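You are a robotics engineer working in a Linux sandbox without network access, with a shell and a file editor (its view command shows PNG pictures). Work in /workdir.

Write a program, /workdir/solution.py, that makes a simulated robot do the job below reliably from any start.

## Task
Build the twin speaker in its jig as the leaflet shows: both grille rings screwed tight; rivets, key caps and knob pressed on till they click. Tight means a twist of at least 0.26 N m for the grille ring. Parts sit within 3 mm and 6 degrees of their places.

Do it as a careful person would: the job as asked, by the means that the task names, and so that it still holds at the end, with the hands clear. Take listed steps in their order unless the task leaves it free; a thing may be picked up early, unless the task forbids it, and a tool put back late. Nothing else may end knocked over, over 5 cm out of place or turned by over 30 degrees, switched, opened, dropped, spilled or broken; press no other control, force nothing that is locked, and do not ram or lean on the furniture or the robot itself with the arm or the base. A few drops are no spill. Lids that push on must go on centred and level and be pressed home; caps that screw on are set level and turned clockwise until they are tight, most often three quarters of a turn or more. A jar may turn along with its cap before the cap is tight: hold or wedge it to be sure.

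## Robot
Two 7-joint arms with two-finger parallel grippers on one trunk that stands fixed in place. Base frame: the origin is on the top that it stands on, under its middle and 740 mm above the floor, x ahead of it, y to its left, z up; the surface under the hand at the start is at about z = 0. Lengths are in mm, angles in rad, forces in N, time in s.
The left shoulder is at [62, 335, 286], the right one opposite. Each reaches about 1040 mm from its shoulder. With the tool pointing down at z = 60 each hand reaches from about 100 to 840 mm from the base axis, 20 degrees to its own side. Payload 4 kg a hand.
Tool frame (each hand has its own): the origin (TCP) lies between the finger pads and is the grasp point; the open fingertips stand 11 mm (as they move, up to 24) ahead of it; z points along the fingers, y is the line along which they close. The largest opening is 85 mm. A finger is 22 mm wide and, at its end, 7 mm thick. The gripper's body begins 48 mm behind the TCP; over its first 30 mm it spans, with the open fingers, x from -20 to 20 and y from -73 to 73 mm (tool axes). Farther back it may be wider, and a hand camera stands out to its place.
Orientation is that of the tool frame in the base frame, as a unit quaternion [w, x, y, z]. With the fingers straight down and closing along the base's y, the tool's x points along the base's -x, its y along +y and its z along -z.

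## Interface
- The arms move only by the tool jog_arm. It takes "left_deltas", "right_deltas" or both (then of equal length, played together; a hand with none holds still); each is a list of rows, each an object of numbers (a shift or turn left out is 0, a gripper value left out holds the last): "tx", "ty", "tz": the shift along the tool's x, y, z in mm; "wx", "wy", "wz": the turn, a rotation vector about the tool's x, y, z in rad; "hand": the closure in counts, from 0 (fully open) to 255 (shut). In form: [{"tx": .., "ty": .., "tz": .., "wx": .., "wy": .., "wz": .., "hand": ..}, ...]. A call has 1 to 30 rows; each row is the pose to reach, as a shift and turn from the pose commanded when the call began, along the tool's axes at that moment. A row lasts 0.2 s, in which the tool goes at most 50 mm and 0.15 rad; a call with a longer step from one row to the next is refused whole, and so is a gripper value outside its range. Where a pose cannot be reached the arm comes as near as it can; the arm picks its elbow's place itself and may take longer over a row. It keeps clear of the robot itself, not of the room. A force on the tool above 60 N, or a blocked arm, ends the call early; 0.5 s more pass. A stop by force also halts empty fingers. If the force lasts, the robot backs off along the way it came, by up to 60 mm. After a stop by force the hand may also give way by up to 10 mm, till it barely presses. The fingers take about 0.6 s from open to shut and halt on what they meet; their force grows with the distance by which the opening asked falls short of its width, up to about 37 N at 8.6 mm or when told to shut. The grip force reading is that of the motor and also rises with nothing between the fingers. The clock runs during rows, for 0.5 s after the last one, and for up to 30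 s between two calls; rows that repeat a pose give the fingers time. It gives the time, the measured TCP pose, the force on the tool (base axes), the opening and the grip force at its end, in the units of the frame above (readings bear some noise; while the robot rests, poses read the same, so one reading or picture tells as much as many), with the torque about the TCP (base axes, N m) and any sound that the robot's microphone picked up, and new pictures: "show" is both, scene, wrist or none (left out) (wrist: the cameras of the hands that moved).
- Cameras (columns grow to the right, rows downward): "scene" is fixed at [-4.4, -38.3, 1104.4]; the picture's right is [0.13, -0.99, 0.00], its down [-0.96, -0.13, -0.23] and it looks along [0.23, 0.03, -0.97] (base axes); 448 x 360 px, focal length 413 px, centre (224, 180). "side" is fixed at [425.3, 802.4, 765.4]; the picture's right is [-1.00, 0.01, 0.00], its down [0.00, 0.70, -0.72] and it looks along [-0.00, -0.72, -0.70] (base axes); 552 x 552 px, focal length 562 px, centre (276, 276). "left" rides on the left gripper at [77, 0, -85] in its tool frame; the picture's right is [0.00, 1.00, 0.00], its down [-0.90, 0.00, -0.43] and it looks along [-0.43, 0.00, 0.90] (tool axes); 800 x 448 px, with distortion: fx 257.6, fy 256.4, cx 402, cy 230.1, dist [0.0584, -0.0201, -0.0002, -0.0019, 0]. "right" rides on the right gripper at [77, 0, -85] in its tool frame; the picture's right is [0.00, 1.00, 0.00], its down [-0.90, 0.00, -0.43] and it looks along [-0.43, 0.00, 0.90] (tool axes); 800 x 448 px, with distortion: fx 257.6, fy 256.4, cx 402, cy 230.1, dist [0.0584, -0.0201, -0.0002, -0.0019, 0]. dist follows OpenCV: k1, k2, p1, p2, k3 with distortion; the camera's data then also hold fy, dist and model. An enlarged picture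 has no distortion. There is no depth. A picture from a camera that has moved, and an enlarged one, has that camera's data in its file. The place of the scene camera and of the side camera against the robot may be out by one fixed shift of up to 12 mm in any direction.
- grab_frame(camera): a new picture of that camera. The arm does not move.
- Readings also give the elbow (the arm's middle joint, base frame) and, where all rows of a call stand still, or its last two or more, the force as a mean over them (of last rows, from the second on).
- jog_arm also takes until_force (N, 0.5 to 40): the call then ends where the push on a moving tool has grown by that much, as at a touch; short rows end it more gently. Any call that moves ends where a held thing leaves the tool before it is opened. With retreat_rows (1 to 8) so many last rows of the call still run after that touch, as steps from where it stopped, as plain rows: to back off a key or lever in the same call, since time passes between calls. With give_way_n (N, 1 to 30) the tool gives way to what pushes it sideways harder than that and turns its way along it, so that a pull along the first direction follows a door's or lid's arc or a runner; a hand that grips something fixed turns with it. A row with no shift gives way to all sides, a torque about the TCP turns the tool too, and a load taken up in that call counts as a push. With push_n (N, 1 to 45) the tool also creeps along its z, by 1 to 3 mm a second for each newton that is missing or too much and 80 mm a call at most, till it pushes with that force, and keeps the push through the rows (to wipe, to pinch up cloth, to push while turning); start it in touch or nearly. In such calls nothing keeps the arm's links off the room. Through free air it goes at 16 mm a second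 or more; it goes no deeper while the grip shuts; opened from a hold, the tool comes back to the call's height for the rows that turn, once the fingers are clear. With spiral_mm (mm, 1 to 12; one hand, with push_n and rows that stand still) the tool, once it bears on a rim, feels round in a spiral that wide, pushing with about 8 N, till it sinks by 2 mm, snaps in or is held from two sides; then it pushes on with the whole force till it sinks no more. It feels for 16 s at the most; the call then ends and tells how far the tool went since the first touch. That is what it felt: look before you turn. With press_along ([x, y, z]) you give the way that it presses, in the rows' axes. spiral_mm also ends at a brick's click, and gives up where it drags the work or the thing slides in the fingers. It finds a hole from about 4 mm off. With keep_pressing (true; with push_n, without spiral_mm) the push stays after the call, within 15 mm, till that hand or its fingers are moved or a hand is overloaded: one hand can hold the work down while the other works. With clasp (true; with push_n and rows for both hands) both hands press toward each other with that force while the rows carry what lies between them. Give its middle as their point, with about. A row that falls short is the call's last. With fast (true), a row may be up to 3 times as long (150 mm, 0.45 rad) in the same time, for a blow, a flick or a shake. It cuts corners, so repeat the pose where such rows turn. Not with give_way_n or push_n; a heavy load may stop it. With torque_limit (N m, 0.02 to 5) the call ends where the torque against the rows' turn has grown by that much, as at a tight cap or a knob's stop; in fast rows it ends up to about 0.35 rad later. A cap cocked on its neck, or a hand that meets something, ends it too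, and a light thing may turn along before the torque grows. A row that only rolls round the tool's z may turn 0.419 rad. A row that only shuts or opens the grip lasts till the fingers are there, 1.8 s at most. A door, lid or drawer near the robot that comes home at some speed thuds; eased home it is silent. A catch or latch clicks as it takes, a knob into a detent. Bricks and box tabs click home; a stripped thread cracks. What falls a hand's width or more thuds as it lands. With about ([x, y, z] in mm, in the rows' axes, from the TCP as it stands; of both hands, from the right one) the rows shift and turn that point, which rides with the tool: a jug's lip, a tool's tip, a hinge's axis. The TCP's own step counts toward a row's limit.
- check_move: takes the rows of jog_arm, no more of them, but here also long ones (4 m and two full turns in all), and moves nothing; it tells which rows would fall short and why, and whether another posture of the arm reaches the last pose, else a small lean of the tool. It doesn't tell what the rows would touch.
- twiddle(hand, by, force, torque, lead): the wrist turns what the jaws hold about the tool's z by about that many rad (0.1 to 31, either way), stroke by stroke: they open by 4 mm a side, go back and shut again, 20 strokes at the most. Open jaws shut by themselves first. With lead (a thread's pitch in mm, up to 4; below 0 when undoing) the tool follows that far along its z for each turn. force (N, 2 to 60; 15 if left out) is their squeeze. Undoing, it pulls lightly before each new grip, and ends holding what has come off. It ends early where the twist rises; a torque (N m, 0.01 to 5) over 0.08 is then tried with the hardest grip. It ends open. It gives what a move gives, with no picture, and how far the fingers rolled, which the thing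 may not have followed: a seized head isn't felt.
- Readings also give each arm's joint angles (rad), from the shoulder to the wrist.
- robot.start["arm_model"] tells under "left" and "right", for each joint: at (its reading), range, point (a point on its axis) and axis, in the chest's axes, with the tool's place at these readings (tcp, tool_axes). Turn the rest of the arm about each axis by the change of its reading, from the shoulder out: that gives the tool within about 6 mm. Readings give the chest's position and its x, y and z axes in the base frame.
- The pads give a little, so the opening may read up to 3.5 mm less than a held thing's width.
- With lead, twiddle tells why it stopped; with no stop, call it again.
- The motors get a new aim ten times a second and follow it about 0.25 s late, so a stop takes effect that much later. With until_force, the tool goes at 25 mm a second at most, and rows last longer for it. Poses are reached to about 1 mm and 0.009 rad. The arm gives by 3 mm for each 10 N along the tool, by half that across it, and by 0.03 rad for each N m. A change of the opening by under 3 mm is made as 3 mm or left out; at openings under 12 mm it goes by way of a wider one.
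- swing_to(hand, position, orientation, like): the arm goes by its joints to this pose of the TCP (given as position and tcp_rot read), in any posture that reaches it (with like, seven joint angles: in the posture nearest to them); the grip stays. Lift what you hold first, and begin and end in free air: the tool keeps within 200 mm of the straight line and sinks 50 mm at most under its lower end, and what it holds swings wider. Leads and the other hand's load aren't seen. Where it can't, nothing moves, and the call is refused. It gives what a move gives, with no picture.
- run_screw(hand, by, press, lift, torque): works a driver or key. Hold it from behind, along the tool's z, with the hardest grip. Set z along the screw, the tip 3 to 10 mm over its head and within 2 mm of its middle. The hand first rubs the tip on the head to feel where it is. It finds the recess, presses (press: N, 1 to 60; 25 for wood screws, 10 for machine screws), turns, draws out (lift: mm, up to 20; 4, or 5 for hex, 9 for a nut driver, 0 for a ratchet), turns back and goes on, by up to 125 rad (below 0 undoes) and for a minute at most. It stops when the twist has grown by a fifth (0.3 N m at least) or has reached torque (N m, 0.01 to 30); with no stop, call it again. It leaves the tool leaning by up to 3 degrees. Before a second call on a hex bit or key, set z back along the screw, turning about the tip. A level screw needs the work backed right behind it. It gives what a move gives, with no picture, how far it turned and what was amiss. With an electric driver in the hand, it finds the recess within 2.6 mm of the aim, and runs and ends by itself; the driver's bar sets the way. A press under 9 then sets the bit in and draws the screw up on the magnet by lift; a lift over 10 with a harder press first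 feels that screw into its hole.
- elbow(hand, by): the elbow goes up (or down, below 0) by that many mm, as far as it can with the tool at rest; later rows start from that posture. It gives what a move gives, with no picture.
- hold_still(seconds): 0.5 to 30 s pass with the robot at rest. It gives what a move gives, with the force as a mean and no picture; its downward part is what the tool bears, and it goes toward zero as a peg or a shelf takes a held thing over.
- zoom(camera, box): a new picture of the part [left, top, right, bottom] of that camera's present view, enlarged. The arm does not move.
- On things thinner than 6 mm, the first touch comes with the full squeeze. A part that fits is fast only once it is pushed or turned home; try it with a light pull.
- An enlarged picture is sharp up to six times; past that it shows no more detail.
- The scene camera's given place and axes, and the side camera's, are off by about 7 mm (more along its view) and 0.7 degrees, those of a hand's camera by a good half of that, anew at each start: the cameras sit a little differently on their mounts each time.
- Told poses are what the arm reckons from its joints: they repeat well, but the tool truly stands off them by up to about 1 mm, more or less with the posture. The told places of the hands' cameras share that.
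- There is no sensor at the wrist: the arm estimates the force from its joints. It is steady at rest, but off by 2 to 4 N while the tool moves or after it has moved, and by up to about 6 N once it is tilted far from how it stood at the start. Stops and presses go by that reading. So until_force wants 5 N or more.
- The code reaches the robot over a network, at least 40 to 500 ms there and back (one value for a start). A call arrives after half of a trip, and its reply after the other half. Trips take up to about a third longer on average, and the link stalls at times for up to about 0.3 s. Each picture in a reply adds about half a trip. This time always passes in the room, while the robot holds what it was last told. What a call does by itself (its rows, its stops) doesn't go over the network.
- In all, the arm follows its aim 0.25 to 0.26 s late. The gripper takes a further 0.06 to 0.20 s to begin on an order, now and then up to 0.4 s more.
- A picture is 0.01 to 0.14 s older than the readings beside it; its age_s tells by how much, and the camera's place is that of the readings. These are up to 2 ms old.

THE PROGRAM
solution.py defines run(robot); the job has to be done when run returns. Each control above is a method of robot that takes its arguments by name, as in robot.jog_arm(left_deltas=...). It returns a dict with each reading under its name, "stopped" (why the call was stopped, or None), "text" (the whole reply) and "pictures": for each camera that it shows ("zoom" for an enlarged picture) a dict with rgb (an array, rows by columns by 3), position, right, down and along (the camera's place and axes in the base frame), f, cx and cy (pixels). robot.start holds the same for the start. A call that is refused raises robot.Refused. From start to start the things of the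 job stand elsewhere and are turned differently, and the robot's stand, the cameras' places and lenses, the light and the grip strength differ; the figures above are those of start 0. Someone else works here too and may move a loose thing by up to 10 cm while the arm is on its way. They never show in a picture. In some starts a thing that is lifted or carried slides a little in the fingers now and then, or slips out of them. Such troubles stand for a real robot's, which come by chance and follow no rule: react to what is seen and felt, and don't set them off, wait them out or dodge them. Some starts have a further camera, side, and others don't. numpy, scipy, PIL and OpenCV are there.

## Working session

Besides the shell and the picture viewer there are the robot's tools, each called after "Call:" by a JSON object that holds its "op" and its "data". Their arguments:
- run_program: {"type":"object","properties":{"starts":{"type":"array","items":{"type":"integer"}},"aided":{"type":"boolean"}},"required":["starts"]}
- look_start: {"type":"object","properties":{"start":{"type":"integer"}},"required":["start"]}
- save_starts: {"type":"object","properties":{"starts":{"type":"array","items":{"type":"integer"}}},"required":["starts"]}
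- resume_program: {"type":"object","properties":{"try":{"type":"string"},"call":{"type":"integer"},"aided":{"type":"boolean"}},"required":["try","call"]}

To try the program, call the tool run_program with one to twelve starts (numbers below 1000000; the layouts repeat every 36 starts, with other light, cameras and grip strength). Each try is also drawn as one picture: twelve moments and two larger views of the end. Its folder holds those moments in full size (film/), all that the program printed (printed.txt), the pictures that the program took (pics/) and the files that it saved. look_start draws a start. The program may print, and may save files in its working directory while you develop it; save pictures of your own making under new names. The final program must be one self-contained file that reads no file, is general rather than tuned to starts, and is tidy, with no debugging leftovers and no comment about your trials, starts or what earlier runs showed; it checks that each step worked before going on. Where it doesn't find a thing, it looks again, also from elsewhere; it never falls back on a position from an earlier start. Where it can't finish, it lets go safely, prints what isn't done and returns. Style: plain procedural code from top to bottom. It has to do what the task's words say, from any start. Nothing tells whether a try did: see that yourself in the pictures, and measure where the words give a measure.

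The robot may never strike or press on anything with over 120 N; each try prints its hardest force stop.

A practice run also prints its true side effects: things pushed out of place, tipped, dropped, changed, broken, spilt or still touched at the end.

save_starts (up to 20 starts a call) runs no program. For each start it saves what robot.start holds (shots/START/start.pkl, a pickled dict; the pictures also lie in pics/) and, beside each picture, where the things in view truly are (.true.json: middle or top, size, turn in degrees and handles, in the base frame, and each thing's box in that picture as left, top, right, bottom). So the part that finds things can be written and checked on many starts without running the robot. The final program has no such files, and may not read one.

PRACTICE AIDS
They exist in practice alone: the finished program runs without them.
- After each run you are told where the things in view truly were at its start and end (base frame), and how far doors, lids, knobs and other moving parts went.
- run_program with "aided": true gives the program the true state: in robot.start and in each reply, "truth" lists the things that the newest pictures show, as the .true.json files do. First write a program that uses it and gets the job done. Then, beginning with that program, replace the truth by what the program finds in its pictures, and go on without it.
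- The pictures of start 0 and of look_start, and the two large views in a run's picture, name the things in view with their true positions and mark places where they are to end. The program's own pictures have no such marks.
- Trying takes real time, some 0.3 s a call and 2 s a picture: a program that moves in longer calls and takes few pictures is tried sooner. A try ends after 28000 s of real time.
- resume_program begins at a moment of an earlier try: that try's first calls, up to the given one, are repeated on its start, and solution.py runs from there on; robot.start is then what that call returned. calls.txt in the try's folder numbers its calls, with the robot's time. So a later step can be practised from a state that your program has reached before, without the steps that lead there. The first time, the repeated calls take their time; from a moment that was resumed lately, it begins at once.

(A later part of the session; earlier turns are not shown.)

```bash
cd /workdir; cat src/e_find.py src/e_lost.py
```

```text
# ---------------------------------------------------------------- finding things

def white_balance(views):
    """Gains that give the blue mat its usual colour."""
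    pixels = np.vstack([cv2.blur(view["rgb"].astype(np.float32), (5, 5))[::4, ::4].reshape(-1, 3) for view in views])
    bluish = np.log((pixels[:, 2] + 4) / (pixels[:, 0] + 4))
    split = (np.percentile(bluish, 10) + 3 * np.percentile(bluish, 88)) / 4
    return np.float32([70, 90, 115]) / np.median(pixels[bluish > split], 0)


def colour_mask(view, colour):
    if "colours" not in view["memo"]:
        levels = np.log(cv2.GaussianBlur(view["rgb"].astype(np.float32), (0, 0), 1.0) * cell["gain"][view["hand"]] + 4)
        red, blue, light = levels[..., 0] - levels[..., 1], levels[..., 2] - levels[..., 1], np.exp(levels.mean(2))
        size = int(30 * view["f"] / max(view["pose"][2, 3], 100))
        shaded = (light > 65) & (light > 1.6 * cv2.morphologyEx(light, cv2.MORPH_OPEN, np.ones((size, size), np.uint8)))
        neutral = (np.abs(red + 0.06) < 0.1) & (np.abs(blue - 0.07) < 0.11)
        view["memo"]["colours"] = {
            "teal": (red < -0.38) & (blue > 0.03) & (blue < 0.33), "green": (red < -0.2) & (blue < 0.0), "blue": blue > 0.4,
            "orange": (red > 0.3) & (blue < -0.25), "red": (red > 0.35) & (blue > -0.2), "yellow": (blue < -0.45) & (red < 0.3),
            "light": (light > 128) & (np.abs(red + 0.03) < 0.11) & (np.abs(blue - 0.03) < 0.12) | shaded & neutral,
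            "grey": ((light > 100) | shaded) & neutral,
            "dark": (light < 40) | (light < 74) & (red > -0.18) & (blue > -0.02) & (blue < 0.2)}
    return view["memo"]["colours"][colour]


def silhouette(view, pieces, margin=0):
    """The pixels that these (shape, pose) pairs fill, widened by a margin in pixels."""
    mask = np.zeros(view["rgb"].shape[:2], np.uint8)
    for shape, pose in pieces:
        points = apply(pose, shape["points"])
        pixels, ahead = project(view, points), apply(inverse(view["pose"]), points)[:, 2] > 15
        for index, _ in shape["bodies"]:
            if ahead[index].sum() > 2:
                cv2.fillConvexPoly(mask, cv2.convexHull(np.rint(pixels[index][ahead[index]]).astype(np.int32)), 1)
    return cv2.dilate(mask, np.ones((2 * margin + 1, 2 * margin + 1), np.uint8)) > 0


def patches(view, kind, known):
    """Places (x, y, yaw) where a patch of this kind's colour and size shows, apart from the known pieces."""
    colour, half_x, half_y, height, _ = LOOKS[kind]
    step = np.clip(min(half_x, half_y) / 6, 1.25, 4)
    mask = (colour_mask(view, colour) & ~silhouette(view, known + view["covers"], 2)).astype(np.uint8)
    (x0, y0), (x1, y1) = cell["table"]
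    eye = view["pose"][:3, 3]
    low, high = np.maximum([x0, y0], eye[:2] - 1.3 * eye[2]), np.minimum([x1, y1], eye[:2] + 1.3 * eye[2])
    if np.any(high - low < 10 * step):
        return []
    grid = np.stack(np.meshgrid(np.arange(low[0], high[0], step), np.arange(low[1], high[1], step), [height]), -1)[:, :, 0]
    pixels = project(view, grid)
    plan = (sample(mask * 255, pixels) > 127) & in_picture(view, pixels, 0)
    outlines = cv2.findContours(plan.astype(np.uint8), cv2.RETR_EXTERNAL, cv2.CHAIN_APPROX_SIMPLE)[0]
    if colour in ("teal", "green", "orange"):
        outlines = [cv2.convexHull(outline) for outline in outlines]
    filled = cv2.drawContours(np.zeros(plan.shape, np.uint8), outlines, -1, 1, -1)
    depth = cv2.distanceTransform(filled, cv2.DIST_L2, 5) * step
    least = min(half_x, half_y)
    count, labels = cv2.connectedComponents((depth > 0.6 * least).astype(np.uint8))
    places = []
    for label in range(1, count):
        core = labels == label
        if depth[core].max() < 1.45 * least + 2:
            (x, y), (along, across), angle = cv2.minAreaRect(grid[core][:, :2].astype(np.float32))
            if abs(max(along, across) - min(along, across) - 2 * abs(half_x - half_y)) < 0.7 * max(half_x, half_y) + 12:
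                places.append((x, y, np.radians(angle) + np.pi / 2 * ((along > across) != (half_x > half_y))))
    return places


def look_alikes(kind, pose, by):
    """The pose, those turned a little from it, and the quarter turns of a part that is nearly square."""
    quarters = {"amplifier board": 4, "felt pad": 2}.get(kind, 1)
    return [pose @ turn(Z * (k * np.pi / 2 + side * by)) for k in range(quarters) for side in (0, -1, 1)[:1 + 2 * bool(LOOKS[kind][4])]]


def resting_poses(kind, x, y, yaw):
    """The ways that a part may rest round a patch: a rivet stands on its head or lies, all else stands."""
    if kind != "push rivet":
        return look_alikes(kind, flat_pose(x, y, 0, yaw), 4 / LOOKS[kind][2])
    return [shift(x, y, 23) @ DOWN] + [flat_pose(x, y, height, k * np.pi / 6) @ turn(Y * tilt) @ shift(0, 0, -16)
                                       for k in range(12) for tilt, height in ((np.pi / 2, 7), (1.87, 8.7))]


def standing(pose):
    return abs(pose[2, 2]) > 0.99999


def freedom_of(kind, pose, lift=0.0, nod=0.03):
    """How far a resting part may be off along and about its axes."""
    spin = bool(LOOKS[kind][4])
    return [3, 3, lift, 0, 0, 0.1 * spin] if standing(pose) else [2, 2, 2, nod, nod, 0.03 * spin]


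def likeness(kind, pose, view, known):
    """From 0 to 1, how well the colours in and round a part's outline agree with it."""
    shape, free = SHAPES[kind], ~silhouette(view, known + view["covers"], 1)
    inside = silhouette(view, [(shape, pose)])
    band = silhouette(view, [(shape, pose)], 2 + int(0.12 * np.sqrt(inside.sum()))) & ~silhouette(view, [(shape, pose)], 1)
    mask = colour_mask(view, LOOKS[kind][0])
    if (inside & free).sum() < 25 or not (band & free).any():
        return 0.0
    return min(mask[inside & free].mean() / COLOUR_SHARES.get(kind, 0.8), 1) * (1 - mask[band & free].mean())


def fit_part(kind, starts, views, known, span):
    """The best fit of a part near any of the starting poses, and its score from 0 to 1."""
    shape = SHAPES[kind]
    views = [dict(view, covers=view["covers"] + known) for view in views]
    first = views[0]
    step = max(np.linalg.norm(starts[0][:3, 3] - first["pose"][:3, 3]) / first["f"] * 1.5, span / 14)
    best = (0.0, starts[0])
    for _, pose in ranked(shape, starts, [first], span, step)[:4]:
        pose, found = refine(shape, pose, views, freedom_of(kind, pose, nod=0.17), (4, 3, 2, 2), 300)
        score = found * np.mean([likeness(kind, pose, view, known) for view in views]) * (1 if standing(pose) else 0.85)
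        if score > best[0]:
            best = (score, pose)
    return best


def near_pieces(pieces, point, reach):
    return [(shape, pose) for shape, pose in pieces
            if np.linalg.norm(apply(pose, shape["points"])[:, :2] - point[:2], axis=1).min() < reach]


def find_kind(kind, views, known):
    """All that looks like this kind in the pictures, the likeliest first."""
    size = max(LOOKS[kind][1:3])
    sightings = [(np.array(place), view) for view in views for place in patches(view, kind, known)]
    sightings.sort(key=lambda s: np.linalg.norm(s[0][:2] - s[1]["pose"][:2, 3])
                   + 600 * np.mean(~uncovered(s[1], circle(1.3 * size, 0, *s[0][:2]), s[1]["covers"])) ** 0.25)
    things, tried = [], []
    for place, view in sightings:
        if sum(np.linalg.norm(place[:2] - spot) < size for spot in tried) > 1 or any(
                np.linalg.norm(place[:2] - t["pose"][:2, 3]) < size + 4 and t["score"] > 0.6 for t in things):
            continue
        tried.append(place[:2])
        seeing = [view] + [v for p, v in sightings if v is not view and np.linalg.norm(p[:2] - place[:2]) < size + 4][:1]
        score, pose = fit_part(kind, resting_poses(kind, *place), seeing, near_pieces(known, place, size + 120), 5 + size / 6)
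        things.append({"kind": kind, "pose": pose, "score": score})
    things.sort(key=lambda thing: -promise(thing))
    return [t for k, t in enumerate(things)
            if all(np.linalg.norm(middle_of(t) - middle_of(u)) > 1.6 * min(LOOKS[kind][1:3]) for u in things[:k])]


def middle_in(kind):
    return Z * SHAPES[kind]["points"][:, 2].max() / 2


def middle_of(thing):
    return apply(thing["pose"], middle_in(thing["kind"]))


def radius_of(kind):
    return np.linalg.norm(SHAPES[kind]["points"] - middle_in(kind), axis=1).max()


def promise(thing):
    """A thing's score, less for each time that one was sought or reached for there in vain."""
    near = [np.linalg.norm(middle_of(thing)[:2] - spot[:2]) < 0.5 * radius_of(thing["kind"]) + 8 for spot in cell["in vain"]]
    return thing["score"] * 0.8 ** sum(near)


def find_leaflet(views, housing):
    """The leaflet leans somewhere behind the housing: find where its white margin stands out best."""
    up, across = np.array([0.49, 0, 0.87]), np.linspace(-200, 200, 15)[:, None] * Y
    sides = np.vstack([side * Y + np.linspace(15, 150, 8)[:, None] * up / 211 for side in (1, -1)])
    inside = np.vstack([across + 6 * up, sides * [211, 206, 211]])
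    outside = np.vstack([across - 7 * X, sides * [211, 220, 211]])
    places = np.stack(np.meshgrid(np.arange(140, 340, 4), np.arange(-120, 121, 6), [0]), -1).reshape(-1, 1, 3) + housing[:3, 3]
    best = (-np.inf, None)
    for yaw in np.arange(-0.21, 0.22, 0.03):
        scores = 0
        for view in views:
            pixels = [project(view, places + apply(turn(Z * yaw), points)) for points in (inside, outside)]
            white = cv2.GaussianBlur(colour_mask(view, "light").astype(np.float32), (0, 0), 2)
            seen = in_picture(view, pixels[0]) & in_picture(view, pixels[1])
            scores = scores + ((sample(white, pixels[0]) - sample(white, pixels[1])) * seen).sum(1)
        if scores.max() > best[0]:
            best = (scores.max(), flat_pose(*places[scores.argmax(), 0], yaw))
    return {"kind": "leaflet", "pose": best[1], "score": best[0] / len(inside)}


def survey_views(hand, places, height):
    views = []
    for x, y in places:
        if travel(hand, looking_at((x, y * SIDE[hand], 0), height, np.pi)):
            views.append(enlarge(hand, (400, 140), 1.6))
    return views


def wanted(kind):
    return sum(step[0] == kind for step in STEPS) - sum(thing["kind"] == kind for thing in cell["built"])


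def loose(kind):
    return [thing for thing in cell["loose"] if thing["kind"] == kind]


def missing(kind):
    return len(loose(kind)) < wanted(kind)


def sort_out(views):
    """Find the loose parts in the pictures, the large ones first. Tells whether all were there."""
    known = cell["room"] + pieces_of(cell["fixed"] + cell["built"])
    cell["loose"] = []
    for kind in LOOKS:
        count = wanted(kind) if kind != "rack" else 1
        if kind != "housing" and count:
            things = [thing for thing in find_kind(kind, views, known)[:count] if thing["score"] > 0.45]
            cell["loose"] += things
            known = known + pieces_of(things)
    log('survey', [(t['kind'], middle_of(t).round().tolist(), round(float(t['score']), 2)) for t in cell['loose']])  #DBG
    return not any(map(missing, GRIPS))


# ---------------------------------------------------------------- finding a part that has fallen or been moved
# It may lie any way up, on the table or on anything else, so it is sought in space, in three pictures at once.

def attitudes(kind):
    """The ways that a part may lie, as poses with its middle at the origin."""
    period = LOOKS[kind][4]
    tilts = {"front panel": (0, 0.2), "amplifier board": (0, 0.4, 0.8)}.get(kind, np.arange(4 if period else 7) * np.pi / 6)
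    spins = np.arange(0, period - 0.01, np.pi / (14 if kind == "front panel" else 8)) if period else (0,)
    counts = [max(round(12 * np.sin(tilt)), 6) if np.sin(tilt) > 0.1 else 1 for tilt in tilts]
    return [turn(Z * (2 * np.pi * k / count)) @ turn(Y * tilt) @ turn(Z * spin) @ shift(*-middle_in(kind))
            for tilt, count in zip(tilts, counts) for k in range(count) for spin in spins]


def with_novelty(view, known):
    """The picture, with the edges that the known pieces account for played down."""
    view = dict(view, novelty=np.ones(view["rgb"].shape[:2], np.float32), memo={}, covers=view["covers"] + known)
    for shape, pose in known:
        points = edge_points(shape, pose, dict(view, covers=[cover for cover in view["covers"] if cover[1] is not pose]), 12000)[0]
        for pixel in project(view, apply(pose, points)):
            cv2.circle(view["novelty"], tuple(np.rint(pixel).astype(int).tolist()), 2, 0.3, -1)
    return view


def tint(kind, view, points):
    """From 0.4 to 1, how much of a part's colour shows round each of these points."""
    blur = 0.6 * min(LOOKS[kind][1:3]) * scale_at(view, points.mean(0))
    share = cv2.GaussianBlur(colour_mask(view, LOOKS[kind][0]).astype(np.float32), (0, 0), blur)
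    return 0.4 + 0.6 * np.minimum(sample(share, project(view, points)) / (0.6 * COLOUR_SHARES.get(kind, 0.8)), 1)


def sweep(kind, views, places, step):
    """For a few places on the table and a few higher up, where the part's outline and colour show best, its likeliest poses."""
    shape, middle, turns, radius = SHAPES[kind], places.mean(0), attitudes(kind), radius_of(kind)
    scores = np.zeros((len(turns), len(places)), np.float32)
    for view in views:
        maps, spots = edge_maps(view, 0.6 * step * scale_at(view, middle)), project(view, places)[:, None].astype(np.float32)
        sizes = np.float32(view["f"] / scale_at(view, middle) / apply(inverse(view["pose"]), places)[:, 2:, None])
        weights = tint(kind, view, places) * uncovered(view, places + 0.5 * radius * Z, view["covers"], 1)
        for k, attitude in enumerate(turns):
            pose = shift(*middle) @ attitude
            points, normals, _ = edge_points(shape, pose, dict(view, covers=[]), 30 + 1.5 * radius)
            outline = np.float32(project(view, apply(pose, points)) - project(view, middle))
            scores[k] += weights * edge_scores(maps, spots + sizes * outline, normals)
    groups, low, least = [], places[:, 2] < 0.45 * radius + 10, 0.5 * scores.max()
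    for among in (low, ~low) * 3:
        best = scores.max(0) * among
        if best.max() > least:
            near = np.linalg.norm(places - places[best.argmax()], axis=1) < 0.4 * radius + 4
            groups.append([shift(*places[near][scores[k, near].argmax()]) @ turns[k] for k in np.argsort(-scores[:, near].max(1))[:8]])
            scores[:, near] = 0
    return groups


def bore_shows(kind, pose, views):
    """Above 0 where the hole in a cap's or knob's underside shows as the pose has it, below 0 where it fails to."""
    if kind not in BORES:
        return 0.0
    facing = [view for view in views if unit(view["pose"][:3, 3] - pose[:3, 3]) @ pose[:3, 2] < -0.25]
    bore = shape_of([], [circle(BORES[kind], 0)])
    return sum(refine(bore, pose, [view], [0.5, 0.5, 0.5, 0, 0, 0], (3, 2))[1] - 0.55 for view in facing)


def rated(kind, pose, views):
    """A part fitted near a pose, with a score up to about 1: by its edges, by how many of them show and are new, and by its colour."""
    shape = SHAPES[kind]
    pose, found = refine(shape, pose, views, [3, 3, 3, 0.15, 0.15, 0.15 * bool(LOOKS[kind][4])], (5, 4, 3, 2, 2), 300)
    colours, news = [], []
    for view in views:
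        inside = colour_mask(view, LOOKS[kind][0])[silhouette(view, [(shape, pose)])]
        colours.append(min(inside.sum() / (inside.size + 1) / COLOUR_SHARES.get(kind, 0.8), 1))
        points = apply(pose, edge_points(shape, pose, dict(view, covers=[]), 300)[0])
        new = sample(view["novelty"], project(view, points)) * uncovered(view, points, view["covers"]) if len(points) else 0
        news.append(np.mean(new))
    thing = {"kind": kind, "pose": pose, "strayed": True}
    sunk = np.clip(-points_of(thing)[:, 2].min() / 3 - 1, 0, 1)
    score = found * (0.6 + 0.4 * np.median(colours)) * (0.5 + 0.5 * np.median(news)) + 0.1 * bore_shows(kind, pose, views)
    return dict(thing, score=score * (1 - sunk))


def close_in(kind, poses, views, step):
    """Better the poses in ever finer steps, and give the best as a thing."""
    shape, spin, radius = SHAPES[kind], bool(LOOKS[kind][4]), radius_of(kind)
    centring = shift(*middle_in(kind))
    finest = 2.5 / scale_at(views[0], apply(poses[0], middle_in(kind)))
    while step > finest:
        turns = [np.eye(4)] + [turn(side * axis * min(0.9 * step / radius, 0.2)) for axis in (X, Y, Z)[:2 + spin] for side in (1, -1)]
        step /= 2
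        poses = [pose @ centring @ by @ inverse(centring) for pose in poses for by in turns]
        poses = [pose for _, pose in ranked(shape, poses, views, 2 * step, step, (X, Y, Z))[:5]]
    if not spin:
        poses = poses[:3] + [pose @ centring @ DOWN @ inverse(centring) for pose in poses[:2]]
    return max((rated(kind, pose, views) for pose in poses), key=lambda thing: thing["score"])


def strays(kind, views, point, reach, guesses=()):
    """What looks like a part of this kind near a point, and isn't a known one, the likeliest first."""
    radius, known = radius_of(kind), near_pieces(known_pieces(), point, reach + 150)
    others = np.reshape([middle_of(thing) for thing in cell["built"] + cell["loose"]
                         if radius_of(thing["kind"]) < 2 * radius and thing["kind"] != "rack"], (-1, 3))
    step = max(radius / 7, reach / 60)
    line = np.arange(-reach, reach + step, step)
    places = np.stack(np.meshgrid(point[0] + line, point[1] + line, np.arange(5, 100, 1.5 * step)), -1).reshape(-1, 3)
    places = places[np.linalg.norm(places[:, :2] - point[:2], axis=1) < reach + step]
    gaps = np.minimum(distances(places, solids_of(known_pieces()), 0.5 * radius + 7), places[:, 2])
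    places = places[(gaps > 4 - radius / 2) & (gaps < 0.45 * radius + 6)]
    places = places[np.all(np.linalg.norm(places[:, None] - others, axis=2) > 10, 1)]
    views = [with_novelty(view, known) for view in views]
    groups = (sweep(kind, views, places, step) if len(places) else []) + [[guess["pose"]] for guess in guesses]
    things = [close_in(kind, poses, views, step) for poses in groups]
    things = [thing for thing in things if np.all(np.linalg.norm(middle_of(thing) - others, axis=1) > 7)]
    log('strays', [(middle_of(t).round().tolist(), round(float(tilt_of(t['pose'])), 2), round(float(t['score']), 2)) for t in things])  #DBG
    return sorted(things, key=lambda thing: -promise(thing))


def vantages_round(hand, point, distance):
    """The poses within reach from which to see a point, each with a cost for leaning and for standing farther off."""
    leans = [0 * X] + [lean * np.array([np.cos(way), np.sin(way), 0]) for lean in (0.35, 0.7) for way in np.arange(8) * np.pi / 4]
    poses = [(2 * np.linalg.norm(lean) + rise / 300,
              shift(*point) @ turn(lean) @ looking_at((0, 0, 0), distance + rise, roll) @ shift(85, 0, 0))
             for lean in leans for rise in (0, 60, 140) for roll in np.arange(12) * np.pi / 6]
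    poses = [(cost, pose, joints_for(hand, pose, 0.03)) for cost, pose in poses]
    return [(cost + strain(joints) / 10, pose) for cost, pose, joints in poses if joints is not None]


def look_round(point, reach):
    """Pictures of all within reach of a point from up to three sides, taken with the hand that gets there best."""
    vantages = {hand: vantages_round(hand, point, 185 + 0.5 * reach) for hand in HANDS}

    def awkwardness(hand):
        return sum(sorted([cost for cost, _ in vantages[hand]] + [9] * 12)[:12]) + np.linalg.norm(tool(hand)[:2, 3] - point[:2]) / 100

    for hand in sorted(HANDS, key=awkwardness):
        views, choices = [], [(cost, pose, unit((pose @ MOUNT)[:3, 3] - point)) for cost, pose in vantages[hand]]
        if not (choices and park(other(hand))):
            continue
        set_fingers(hand, 85)
        for _ in range(12):
            if choices and len(views) < 3:
                cost, pose, ray = choices.pop(int(np.argmin([choice[0] for choice in choices])))
                got_there = travel(hand, pose)
                if got_there:
                    views.append(look(hand, point, reach))
                apart = 0.7 if got_there else 0.25
                choices = [(c + 2 * max(1 - np.linalg.norm(r - ray) / apart, 0), p, r) for c, p, r in choices]
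        [keep(f'f{len(cell["built"])}_{k}', v) for k, v in enumerate(views)]  #DBG
        if len(views) > 1:
            return views
    return []


def adopt(thing):
    """Count a found part among the loose ones, as standing if it nearly does."""
    if thing["kind"] in BLOCKS and thing["pose"][2, 2] < 0:
        thing["pose"] = thing["pose"] @ shift(*2 * middle_in(thing["kind"])) @ DOWN
    pose = thing["pose"]
    if tilt_of(pose) < 0.07 and np.ptp(apply(pose, rectangle(*LOOKS[thing["kind"]][1:3], 0))[:, 2]) < 3 and pose[2, 3] < 2.5:
        thing["pose"] = flat_pose(*pose[:2, 3], 0, yaw_of(pose))
    cell["loose"].append(thing)


def find_again(kind, point, reach):
    """Seek a part round a point, and make sure of it from close by. A doubtful find is only noted."""
    point = np.array([point[0], point[1], 25.0])
    log('find again', kind, point, reach)  #DBG
    views = look_round(point, reach + 0.6 * radius_of(kind))
    guesses = strays(kind, views, point, reach) if views else []
    for guess in [guess for guess in guesses if promise(guess) > 0.4][:3]:
        views = look_round(middle_of(guess), radius_of(kind) + 20)
        for thing in strays(kind, views, middle_of(guess), 0.15 * radius_of(kind) + 6, [guess])[:1] if views else [guess]:
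            if promise(thing) > 0.62 or thing["score"] > 0.82:
                adopt(thing)
                return
            cell["doubtful"].append(thing)
```

```bash
cd /workdir; cat src/f_plan.py src/g_hand.py
```

```text
# ---------------------------------------------------------------- choosing grips
# A grip is a tool pose in the part's frame, with the width between the fingers.

def symmetries(kind):
    period = LOOKS[kind][4] or np.pi / 12
    return [turn(Z * angle) for angle in np.arange(round(2 * np.pi / period)) * period]


def grip_at(point, width, yaw=0.0, lean=0.0):
    """The grip whose fingertips come down to a point. A leaning finger does so with its lower corner."""
    pose = pointing_down((*point[:2], 0), yaw, lean) @ shift(4 * np.sign(lean), 0, 5 - tip_of(width))
    return raised(pose, point[2] - apply(pose, finger_shape(width)["points"])[:, 2].min()), width


def building_grips(kind):
    return [grip_at((*at, tip), width, yaw) for at, yaws, width, tip, _ in GRIPS[kind] for yaw in yaws]


def moving_grips(kind, leans):
    return [grip_at((*at, tip), width, yaw, lean) for at, yaws, width, *tips in GRIPS[kind]
            for tip in set(tips) for yaw in yaws for lean in leans]


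def turning_grips(kind, back):
    """Grips from the underside, which leave the top to the other hand, held back by so much."""
    width, reach, _ = TURNING[kind]
    return [(DOWN @ grip_at((0, 0, -reach), width, 0, lean)[0] @ shift(0, 0, -back), width)
            for lean in (0, 0.3, -0.3, 0.5, -0.5, 0.9, 1.25, np.pi / 2) if lean > 1 or not back]


def taking_over_grip(kind):
    return grip_at((0, 0, TURNING[kind][2]), GRIPS[kind][0][2])


def any_grips(kind):
    """Grips from all sides, also off the fingers' middle and on a small part's ends, to get it out of a tight place."""
    if kind in ("amplifier board", "front panel"):
        return moving_grips(kind, (0, 0.45, -0.45))
    length = 2 * middle_in(kind)[2]
    axes = [(flat_pose(*at, (tip + length) / 2, yaw), width) for at, yaws, width, tip, _ in GRIPS[kind] for yaw in yaws]
    axes += [(shift(*middle_in(kind)) @ turn(X * side * np.pi / 2), length) for side in (1, -1) if kind in PUSH_FITS]
    return [(axis @ pointing_down((0, 0, 0), 0, lean) @ shift(aside, 0, depth - tip_of(width)), width) for axis, width in axes
            for lean in np.arange(16 if width != length else 1) * np.pi / 8 for aside in (0, 7, -7) for depth in (5.5, 3)]


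def edge_grips(kind, depth, askew):
    """Grips across a block, square to its faces or askew, reaching only so deep past its nearest edge."""
    grips = []
    turns = [Z * k * np.pi / 8 for k in (1, 2, 3, 5, 6, 7)] if askew else [0 * Z, Z * np.pi / 2, X * np.pi / 2]
    for across in map(turn, turns) if kind in BLOCKS else ():
        for lean in np.arange(16) * np.pi / 8:
            pose = shift(*middle_in(kind)) @ across @ pointing_down((0, 0, 0), 0, lean)
            points = apply(inverse(pose), SHAPES[kind]["points"])
            width, edge = np.ptp(points[:, 1]), points[points[:, 2] < points[:, 2].min() + depth]
            grips += [(pose @ shift(x, 0, edge[:, 2].min() + depth - tip_of(width)) @ turn(Z * yaw), width)
                      for x in np.linspace(edge[:, 0].min() + 5, edge[:, 0].max() - 5, 3) for yaw in ALONG]
    return grips


def pose_cost(hand, pose, points, solids):
    """How awkward a tool pose is for the arm and for lack of room; infinite where it won't do."""
    joints = joints_for(hand, pose, 0.03)
    if joints is None or joints_for(hand, raised(pose, 80), 0.03) is None or pose[1, 3] * SIDE[hand] < -290:
        return np.inf
    if np.any(apply(pose, points)[:, 2] < np.interp(points[:, 2], [-30, 0], [6, 0])):
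        return np.inf
    room = clearance(apply(raised(pose, 3), points), solids, 14)
    if room < 1.5 or any(clearance(apply(backed_off(pose, by), points[::2]), solids, least) < least
                         for by, least in ((20, 1), (60, 8))):
        return np.inf
    tried = sum(np.linalg.norm(pose[:3, 3] - old[:3, 3]) < 12 and np.linalg.norm(rotvec(inverse(old) @ pose)) < 0.6
                for old in cell["failed"])
    return 40 / room + strain(joints) + 15 * tried


def best_pose(hand, poses, opening, solids, extra):
    points = gripper_points(opening)
    costs = [pose_cost(hand, pose, points, solids) + extra(pose) if extra(pose) < np.inf else np.inf for pose in poses]
    return min(costs), poses[int(np.argmin(costs))]


def placing_pose(hand, kind, place, grip, width):
    """The best tool pose for building a part in, with the camera over the housing if it can be."""
    middle = cell["housing"]["pose"][:2, 3]
    return best_pose(hand, [place @ twin @ grip for twin in symmetries(kind)], width + 5, solids_of(known_pieces()),
                     lambda pose: np.linalg.norm(apply(pose, 77 * X)[:2] - middle) / 30)


def best_first(plans):
    return sorted((plan for plan in plans if plan["cost"] < np.inf), key=lambda plan: plan["cost"])


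def leaning_cost(pose):
    lean = np.pi - tilt_of(pose)
    return 20 * lean if lean < 1.0 else np.inf


def picking_plans(thing, grips, **purpose):
    """Ways for either hand to take a part with one of these grips, the best first."""
    plans, solids = [], solids_of(known_pieces(thing))
    for hand, (grip, width) in product(HANDS, grips):
        poses = [thing["pose"] @ twin @ grip for twin in symmetries(thing["kind"])]
        for room, extra in ((12, 0), (6, 12)):
            cost, pose = best_pose(hand, poses, min(width + room, 85), solids, leaning_cost)
            plans.append({"cost": cost + extra, "hand": hand, "thing": thing, "grip": inverse(thing["pose"]) @ pose,
                          "width": width, "opening": min(width + room, 85), **purpose})
            if cost < 20:
                break
    return best_first(plans)


def direct_plans(thing, place):
    """Ways to take a part that also suit its place, or that let the other hand take it over, the best first."""
    kind = thing["kind"]
    plans = best_first(dict(plan, cost=plan["cost"] + placing_pose(plan["hand"], kind, place, plan["grip"], plan["width"])[0])
                       for plan in picking_plans(thing, building_grips(kind)))
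    if plans or kind not in TURNING:
        return plans
    placing = {hand: placing_pose(other(hand), kind, place, *taking_over_grip(kind))[0] for hand in HANDS}
    for back in (0, 1.3, 2.5):
        plans = plans or best_first(dict(plan, cost=plan["cost"] + placing[plan["hand"]])
                                    for plan in picking_plans(thing, turning_grips(kind, back), hand_over=True))
    return plans


def free_places(kind, solids):
    """Poses on the table for a part, the roomiest and nearest to the housing first."""
    middle = cell["housing"]["pose"][:3, 3]
    spots = np.array([(x, y, 5.0) for x in range(200, 640, 25) for y in middle[1] + np.arange(-450, 451, 25)])
    costs = np.hypot(2 * (spots[:, 0] - 380), spots[:, 1] - middle[1]) / 12 - distances(spots, solids, radius_of(kind) + 55)
    return [flat_pose(*spots[k, :2], 0, yaw) for k in np.argsort(costs)[:40] for yaw in np.arange(8) * np.pi / 4]


def places_for(hand, kind, grip, width, attitude):
    """The free places where this hand can set a part down with this grip, that way up."""
    solids, points = solids_of(known_pieces()), gripper_points(min(width + 12, 85))
    attitude = pose_of(attitude[:3, :3]) @ shift(*-middle_in(kind))
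    resting = raised(attitude, -apply(attitude, SHAPES[kind]["points"])[:, 2].min())
    return (place @ resting for place in free_places(kind, solids) if pose_cost(hand, place @ resting @ grip, points, solids) < 9)


def standing_plan(thing, place):
    """A way to take a part, leaning if need be, and stand it where it can be built in from. None where there is none."""
    for leans in ((0,), (0.3, -0.3), (0.45, -0.45), (0.62, -0.62), (0.8,)) if thing["kind"] != "push rivet" else ():
        for plan in picking_plans(thing, moving_grips(thing["kind"], leans))[:3]:
            for spot in places_for(plan["hand"], thing["kind"], plan["grip"], plan["width"], np.eye(4)):
                if direct_plans(dict(thing, pose=spot), place):
                    return dict(plan, spot=spot, sure=True)
    return None


def freeing_plan(thing):
    """A way to get a part into the open, as it lies. None where there is none."""
    kind = thing["kind"]
    for grips in [any_grips(kind)] + [edge_grips(kind, depth, askew) for askew in (False, True) for depth in (13, 7)]:
        for plan in picking_plans(thing, grips)[:6]:
            for spot in places_for(plan["hand"], kind, plan["grip"], plan["width"], thing["pose"]):
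                return dict(plan, spot=spot, sure=False)
    return None


def floor_under(point, solids):
    """The height of the table, or of what stands on it, at or under a point."""
    line = point - np.arange(0, point[2], 0.4)[:, None] * Z
    return line[distances(line, solids, 1) < 0, 2].max(initial=0)


def slides(thing, solids):
    """Shifts that would bring a part more into the open, the best first. A lying round one is only slid along its axis."""
    body, middle = points_of(thing), middle_of(thing)
    floor = floor_under(middle, solids)
    body = body + max(floor + 1.5 - body[:, 2].min(), -1) * Z
    tightest = clearance(body, solids, 0.5) - 0.5
    lying = not LOOKS[thing["kind"]][4] and abs(thing["pose"][2, 2]) < 0.8
    bearings = np.arctan2(*thing["pose"][1::-1, 2]) + np.array([0, np.pi]) if lying else np.arange(24) * np.pi / 12

    def openness(way):
        return distances(circle(radius_of(thing["kind"]) + 8, body[:, 2].max(), *(middle + way)[:2]), solids, 50).mean()

    def smooth(way):
        stretches = np.arange(np.linalg.norm(way), 0, -2)
        return (all(clearance(body + unit(way) * s, solids, 1) > min(tightest + s / 8, 0) for s in stretches)
                and all(floor_under(middle + way + rim, solids) > floor - 9 for rim in circle(8, 0, count=6)))

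    ways = [length * np.array([np.cos(bearing), np.sin(bearing), 0]) for bearing in bearings for length in (8, 14, 22, 35, 60)]
    return sorted((way for way in ways if openness(way) > openness(0 * X) + 2 and smooth(way)), key=openness, reverse=True)


def dragging_plan(thing):
    """A way to draw a part out of a tight place under the shut fingertips. None where there is none."""
    solids, body, points = solids_of(known_pieces(thing)), points_of(thing), gripper_points(0)
    top = body[body[:, 2] > body[:, 2].max() - 1].mean(0)
    poses = [grip_at(top, 0, yaw, lean)[0] @ shift(0, aside, 0)
             for yaw in np.arange(24) * np.pi / 12 for lean in (0, 0.4, -0.4, 0.8, -0.8) for aside in (0, 4, -4, 7.5, -7.5)]

    def cost(hand, pose):
        off_middle = np.linalg.norm(np.cross(top - pose[:3, 3], pose[:3, 2]))
        return pose_cost(hand, pose, points, solids) + leaning_cost(pose) + off_middle

    plans = best_first({"cost": cost(hand, pose), "hand": hand, "thing": thing, "grip": inverse(thing["pose"]) @ pose, "opening": 0}
                       for hand, pose in product(HANDS, poses))
    for way, plan in product(slides(thing, solids)[:12], plans[:30]):
        if all(cost(plan["hand"], shift(*way * k / 3) @ thing["pose"] @ plan["grip"]) < np.inf for k in (1, 2, 3)):
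            return dict(plan, way=way)
    return None


def plan_for(kind, place):
    """The best way to get a part of this kind nearer to its place; one that has strayed goes first. None where there is none."""
    for strayed in (True, False):
        things = [thing for thing in loose(kind) if ("strayed" in thing) == strayed]
        plans = chain(best_first(plan for thing in things for plan in direct_plans(thing, place)),
                      (standing_plan(thing, place) for thing in things), map(freeing_plan, things), map(dragging_plan, things))
        for plan in filter(None, plans):
            return plan
    return None


# ---------------------------------------------------------------- taking and carrying

def lose_track(thing):
    cell["loose"] = [t for t in cell["loose"] if t is not thing]
    cell["last seen"] = middle_of(thing)


def holding(hand):
    """Whether the fingers still have their part. One that has slipped out is struck off."""
    held = cell["held"][hand]
    if held and (read(hand, "width") < held["read"] / 2 or read(hand, "finger_force") < 8):
        log('LOST', held['kind']); brief(hand)  #DBG
        lose_track({"kind": held["kind"], "pose": tool(hand) @ held["grip"]})
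        cell["held"][hand] = None
    return cell["held"][hand] is not None


def grasp(hand, kind, pose, width):
    """Shut the fingers on a part that stands at this pose. Tells whether they met its width."""
    before, opening = read(hand, "width"), set_fingers(hand, 0)
    brief(hand)  #DBG
    if not (width / 3 if kind in BLOCKS else width - 4) < opening < width + 2.5:
        set_fingers(hand, before)
        return False
    grip = inverse(tool(hand)) @ pose
    cell["held"][hand] = {"kind": kind, "grip": grip, "first grip": grip, "width": width, "read": opening}
    return True


def feel_down(hand, goal, slow_from):
    """Go down to a pose and a little past it, slowly from a height over it, till something is touched. Tells whether it was."""
    return bool(move(hand, raised(goal, slow_from), pace=5, until_force=9)["stopped"]
                or move(hand, raised(goal, -6), pace=1.2, until_force=6)["stopped"])


def sight(plan):
    """Look at a part from two places, and end just over it. Tells whether it lies as planned."""
    hand, thing = plan["hand"], plan["thing"]
    kind, shape, before = thing["kind"], SHAPES[thing["kind"]], thing["pose"]
    points, solids = gripper_points(plan["opening"]), solids_of(known_pieces())
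    vantages = [raised(before @ plan["grip"], 70 + LOOKS[kind][2] / 2) @ shift(-back, 0, 0) for back in (65, 35, 0)]
    clear = [v for v in vantages if joints_for(hand, v) is not None and clearance(apply(v, points), solids, 15) >= 15]
    if not travel(hand, clear[0] if clear else vantages[-1]):
        log('no way to vantage')  #DBG
        return False
    known = near_pieces(known_pieces(thing), middle_of(thing), LOOKS[kind][2] + 80)
    views = [look(hand, points_of(thing), 14, known)]
    starts = look_alikes(kind, before, 0.04) if standing(before) else [before]
    fits = [refine(shape, start, views, freedom_of(kind, before))
            for _, start in ranked(shape, starts, views, 3 if "strayed" in thing else 8, 0.6)[:4]]
    pose, found = max(fits, key=lambda fit: fit[1])
    keep(f'take{len(cell["built"])}a', views[0]); log('look1', kind, round(found, 2), pose[:3, 3] - before[:3, 3], round(float(np.linalg.norm(rotvec(inverse(before) @ pose))), 2))  #DBG
    if found < (0.68 if kind == "push rivet" and "strayed" not in thing else 0.5):
        lose_track(thing)
        return False
    thing["pose"] = pose
    if np.linalg.norm(rotvec(inverse(before) @ pose)) > 0.6:
        return False
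    if move(hand, backed_off(pose @ plan["grip"], 35 + 20 * (not standing(before))), until_force=14)["stopped"]:
        return False
    views.append(look(hand, points_of(thing), 6, known))
    pose = refine(shape, pose, views, freedom_of(kind, before, 1.0), (8, 6, 4, 3, 2, 2))[0]
    pose, found = refine(shape, pose, views[1:], [0.6, 0.6, 0.3, 0, 0, 0], (6, 4, 3, 2, 2))
    keep(f'take{len(cell["built"])}b', views[1]); log('look2', kind, round(found, 2), pose[:3, 3] - thing['pose'][:3, 3], pose[:3, 3])  #DBG
    if found < 0.45:
        lose_track(thing)
        return False
    thing["pose"] = raised(pose, 0.4 * (before[2, 3] - pose[2, 3]))
    return True


def take(plan):
    """Close the fingers on a part and lift it. Tells whether they hold it."""
    hand, thing = plan["hand"], plan["thing"]
    set_fingers(hand, plan["opening"])
    if not (park(other(hand)) and sight(plan)):
        return False
    goal = thing["pose"] @ plan["grip"]
    move(hand, goal, pace=4, until_force=9)
    off = (inverse(tool(hand)) @ goal)[:3, 3]
    lose_track(thing)
    if np.linalg.norm(off) > 3 or not grasp(hand, thing["kind"], goal @ shift(0, -off[1], 0) @ inverse(plan["grip"]), plan["width"]):
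        log('no grasp', off)  #DBG
        cell["in vain"].append(middle_of(thing))
        move(hand, backed_off(goal, 45), pace=10)
        return False
    move(hand, raised(goal, 35), pace=10, until_force=25)
    return holding(hand)


def drag(plan):
    """Draw a part along under the shut fingertips. It will be sought again."""
    hand, thing = plan["hand"], plan["thing"]
    set_fingers(hand, 0)
    if park(other(hand)) and sight(plan):
        goal = thing["pose"] @ plan["grip"]
        if feel_down(hand, goal, 8):
            log('drag', plan['way'], tool(hand)[2, 3] - goal[2, 3]); brief(hand)  #DBG
            move(hand, raised(tool(hand), -1.5))
            move(hand, shift(*plan["way"]) @ cell["aim"][hand], pace=2.5, until_force=14)
            brief(hand)  #DBG
        move(hand, raised(tool(hand), 40), pace=10)
        lose_track(thing)


def fit_held(hand):
    """See how the part sits in the fingers, where it may have slid or turned. Tells whether it is still held."""
    if not holding(hand):
        return False
    held = cell["held"][hand]
    tip = shift(0, 0, tip_of(held["width"]) - 4)
    shape = joined([(SHAPES[held["kind"]], inverse(tip) @ held["first grip"])])
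    if held["kind"] == "felt pad":
        shape = shape_of([shape["points"] * [1, read(hand, "width") / held["width"], 1]])
    frame, last = tool(hand) @ tip, tool(hand) @ held["grip"] @ inverse(held["first grip"]) @ tip
    view = look(hand, apply(frame, shape["points"]), 8)
    keep(f'held{len(cell["built"])}', view)  #DBG
    yaws = (-0.04, 0, 0.04) if held["kind"] == "front panel" else (0,)
    stubby = held["kind"] in (*STEMS, "knob")
    freedom = [2, 0.5, 3, 0, 0, 0] if stubby else [3, 1, 3, 0.03, 0.1, 0.05]
    starts = [nudged(frame, [*(-slide * frame[2, :3]), 0, nod, yaw]) for slide in (0, 2.5, 5)
              for nod in np.arange(-3, 4) * 0.06 if nod == 0 or not stubby for yaw in yaws]
    starts = [frame, last] + [pose for _, pose in ranked(shape, starts, [view], 3, 0.75, (frame[:3, 0], frame[:3, 1]))[:4]]
    pose, found = max((refine(shape, start, [view], freedom, (9, 6, 4, 3, 2, 2)) for start in starts), key=lambda fit: fit[1])
    log('held', round(found, 2), (inverse(frame) @ pose)[:3, 3], 1e3 * rotvec(inverse(frame) @ pose))  #DBG
    if found > 0.55:
        moved = inverse(frame) @ pose
        # A small part's distance from the camera shows poorly: along that line, keep near to how it was taken.
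        ray, trust = unit(apply(inverse(frame), view["pose"][:3, 3])), np.array([2, 2, 0.45])
        along = -(trust * ray) @ moved[:3, 3] / (trust @ ray ** 2 + (min(LOOKS[held["kind"]][1:3]) / 15) ** 2)
        held["grip"] = tip @ shift(*(along * ray)) @ moved @ inverse(tip) @ held["first grip"]
    return holding(hand)


def let_go(hand, room):
    """Open the fingers by so much and lift them clear."""
    set_fingers(hand, min(cell["held"][hand]["width"] + room, 85))
    cell["held"][hand] = None
    move(hand, backed_off(tool(hand), 40), pace=10)


def set_down(hand, spot, sure):
    """Put the held part on the table. One that may not stand as meant will be sought again."""
    held = cell["held"][hand]
    if not (travel(hand, raised(spot @ inverse(held["grip"]), 25)) and fit_held(hand)):
        return
    goal = spot @ inverse(held["grip"])
    feel_down(hand, goal, 7)
    log('set down', spot[:3, 3], (inverse(goal) @ tool(hand))[:3, 3])  #DBG
    if holding(hand):
        let_go(hand, 12)
        thing = {"kind": held["kind"], "pose": spot}
        cell["loose"].append(thing)
        if not sure:
            lose_track(thing)


def hand_over(giver):
    """Turn a part over: the other hand takes it by its top. Tells whether that hand has it."""
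    taker, held = other(giver), cell["held"][giver]
    kind, twins = held["kind"], symmetries(held["kind"])
    sideways = turn(X * SIDE[giver] * np.pi / 2) @ shift(0, 0, -23)
    for ahead, height in ((140, 125), (100, 140), (100, 180)):
        meet = shift(*cell["housing"]["pose"][:2, 3], 0) @ shift(ahead, 0, height) @ sideways
        cost, pose = best_pose(giver, [meet @ twin @ inverse(held["grip"]) for twin in twins], held["width"], solids_of(known_pieces()),
                               lambda pose: 20 * (pose[2, 2] - pose[2, 0]))
        if cost < np.inf and route_to(giver, pose):
            break
    if not (cost < np.inf and travel(giver, pose) and fit_held(giver)):
        return False
    part = tool(giver) @ held["grip"]
    grip, width = taking_over_grip(kind)
    body, points = solids_of([(shape_of(gripper_solids(held["width"])[:7]), tool(giver))]), gripper_points(width + 12)
    set_fingers(taker, width + 12)
    for goal in sorted((part @ twin @ grip for twin in twins), key=lambda pose: -pose[2, 0]):
        fits = joints_for(taker, goal, 0.1) is not None and clearance(apply(goal, points), body, 8) >= 8
        if fits and travel(taker, goal @ shift(0, 0, -50)):
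            break
    else:
        return False
    if not move(taker, goal, pace=3, until_force=8)["stopped"] and holding(giver) and grasp(taker, kind, part, width):
        set_fingers(giver, held["width"] + 18)
        cell["held"][giver] = None
    move(taker, goal @ shift(0, 0, -50), pace=10)
    return holding(taker) and park(giver)
```

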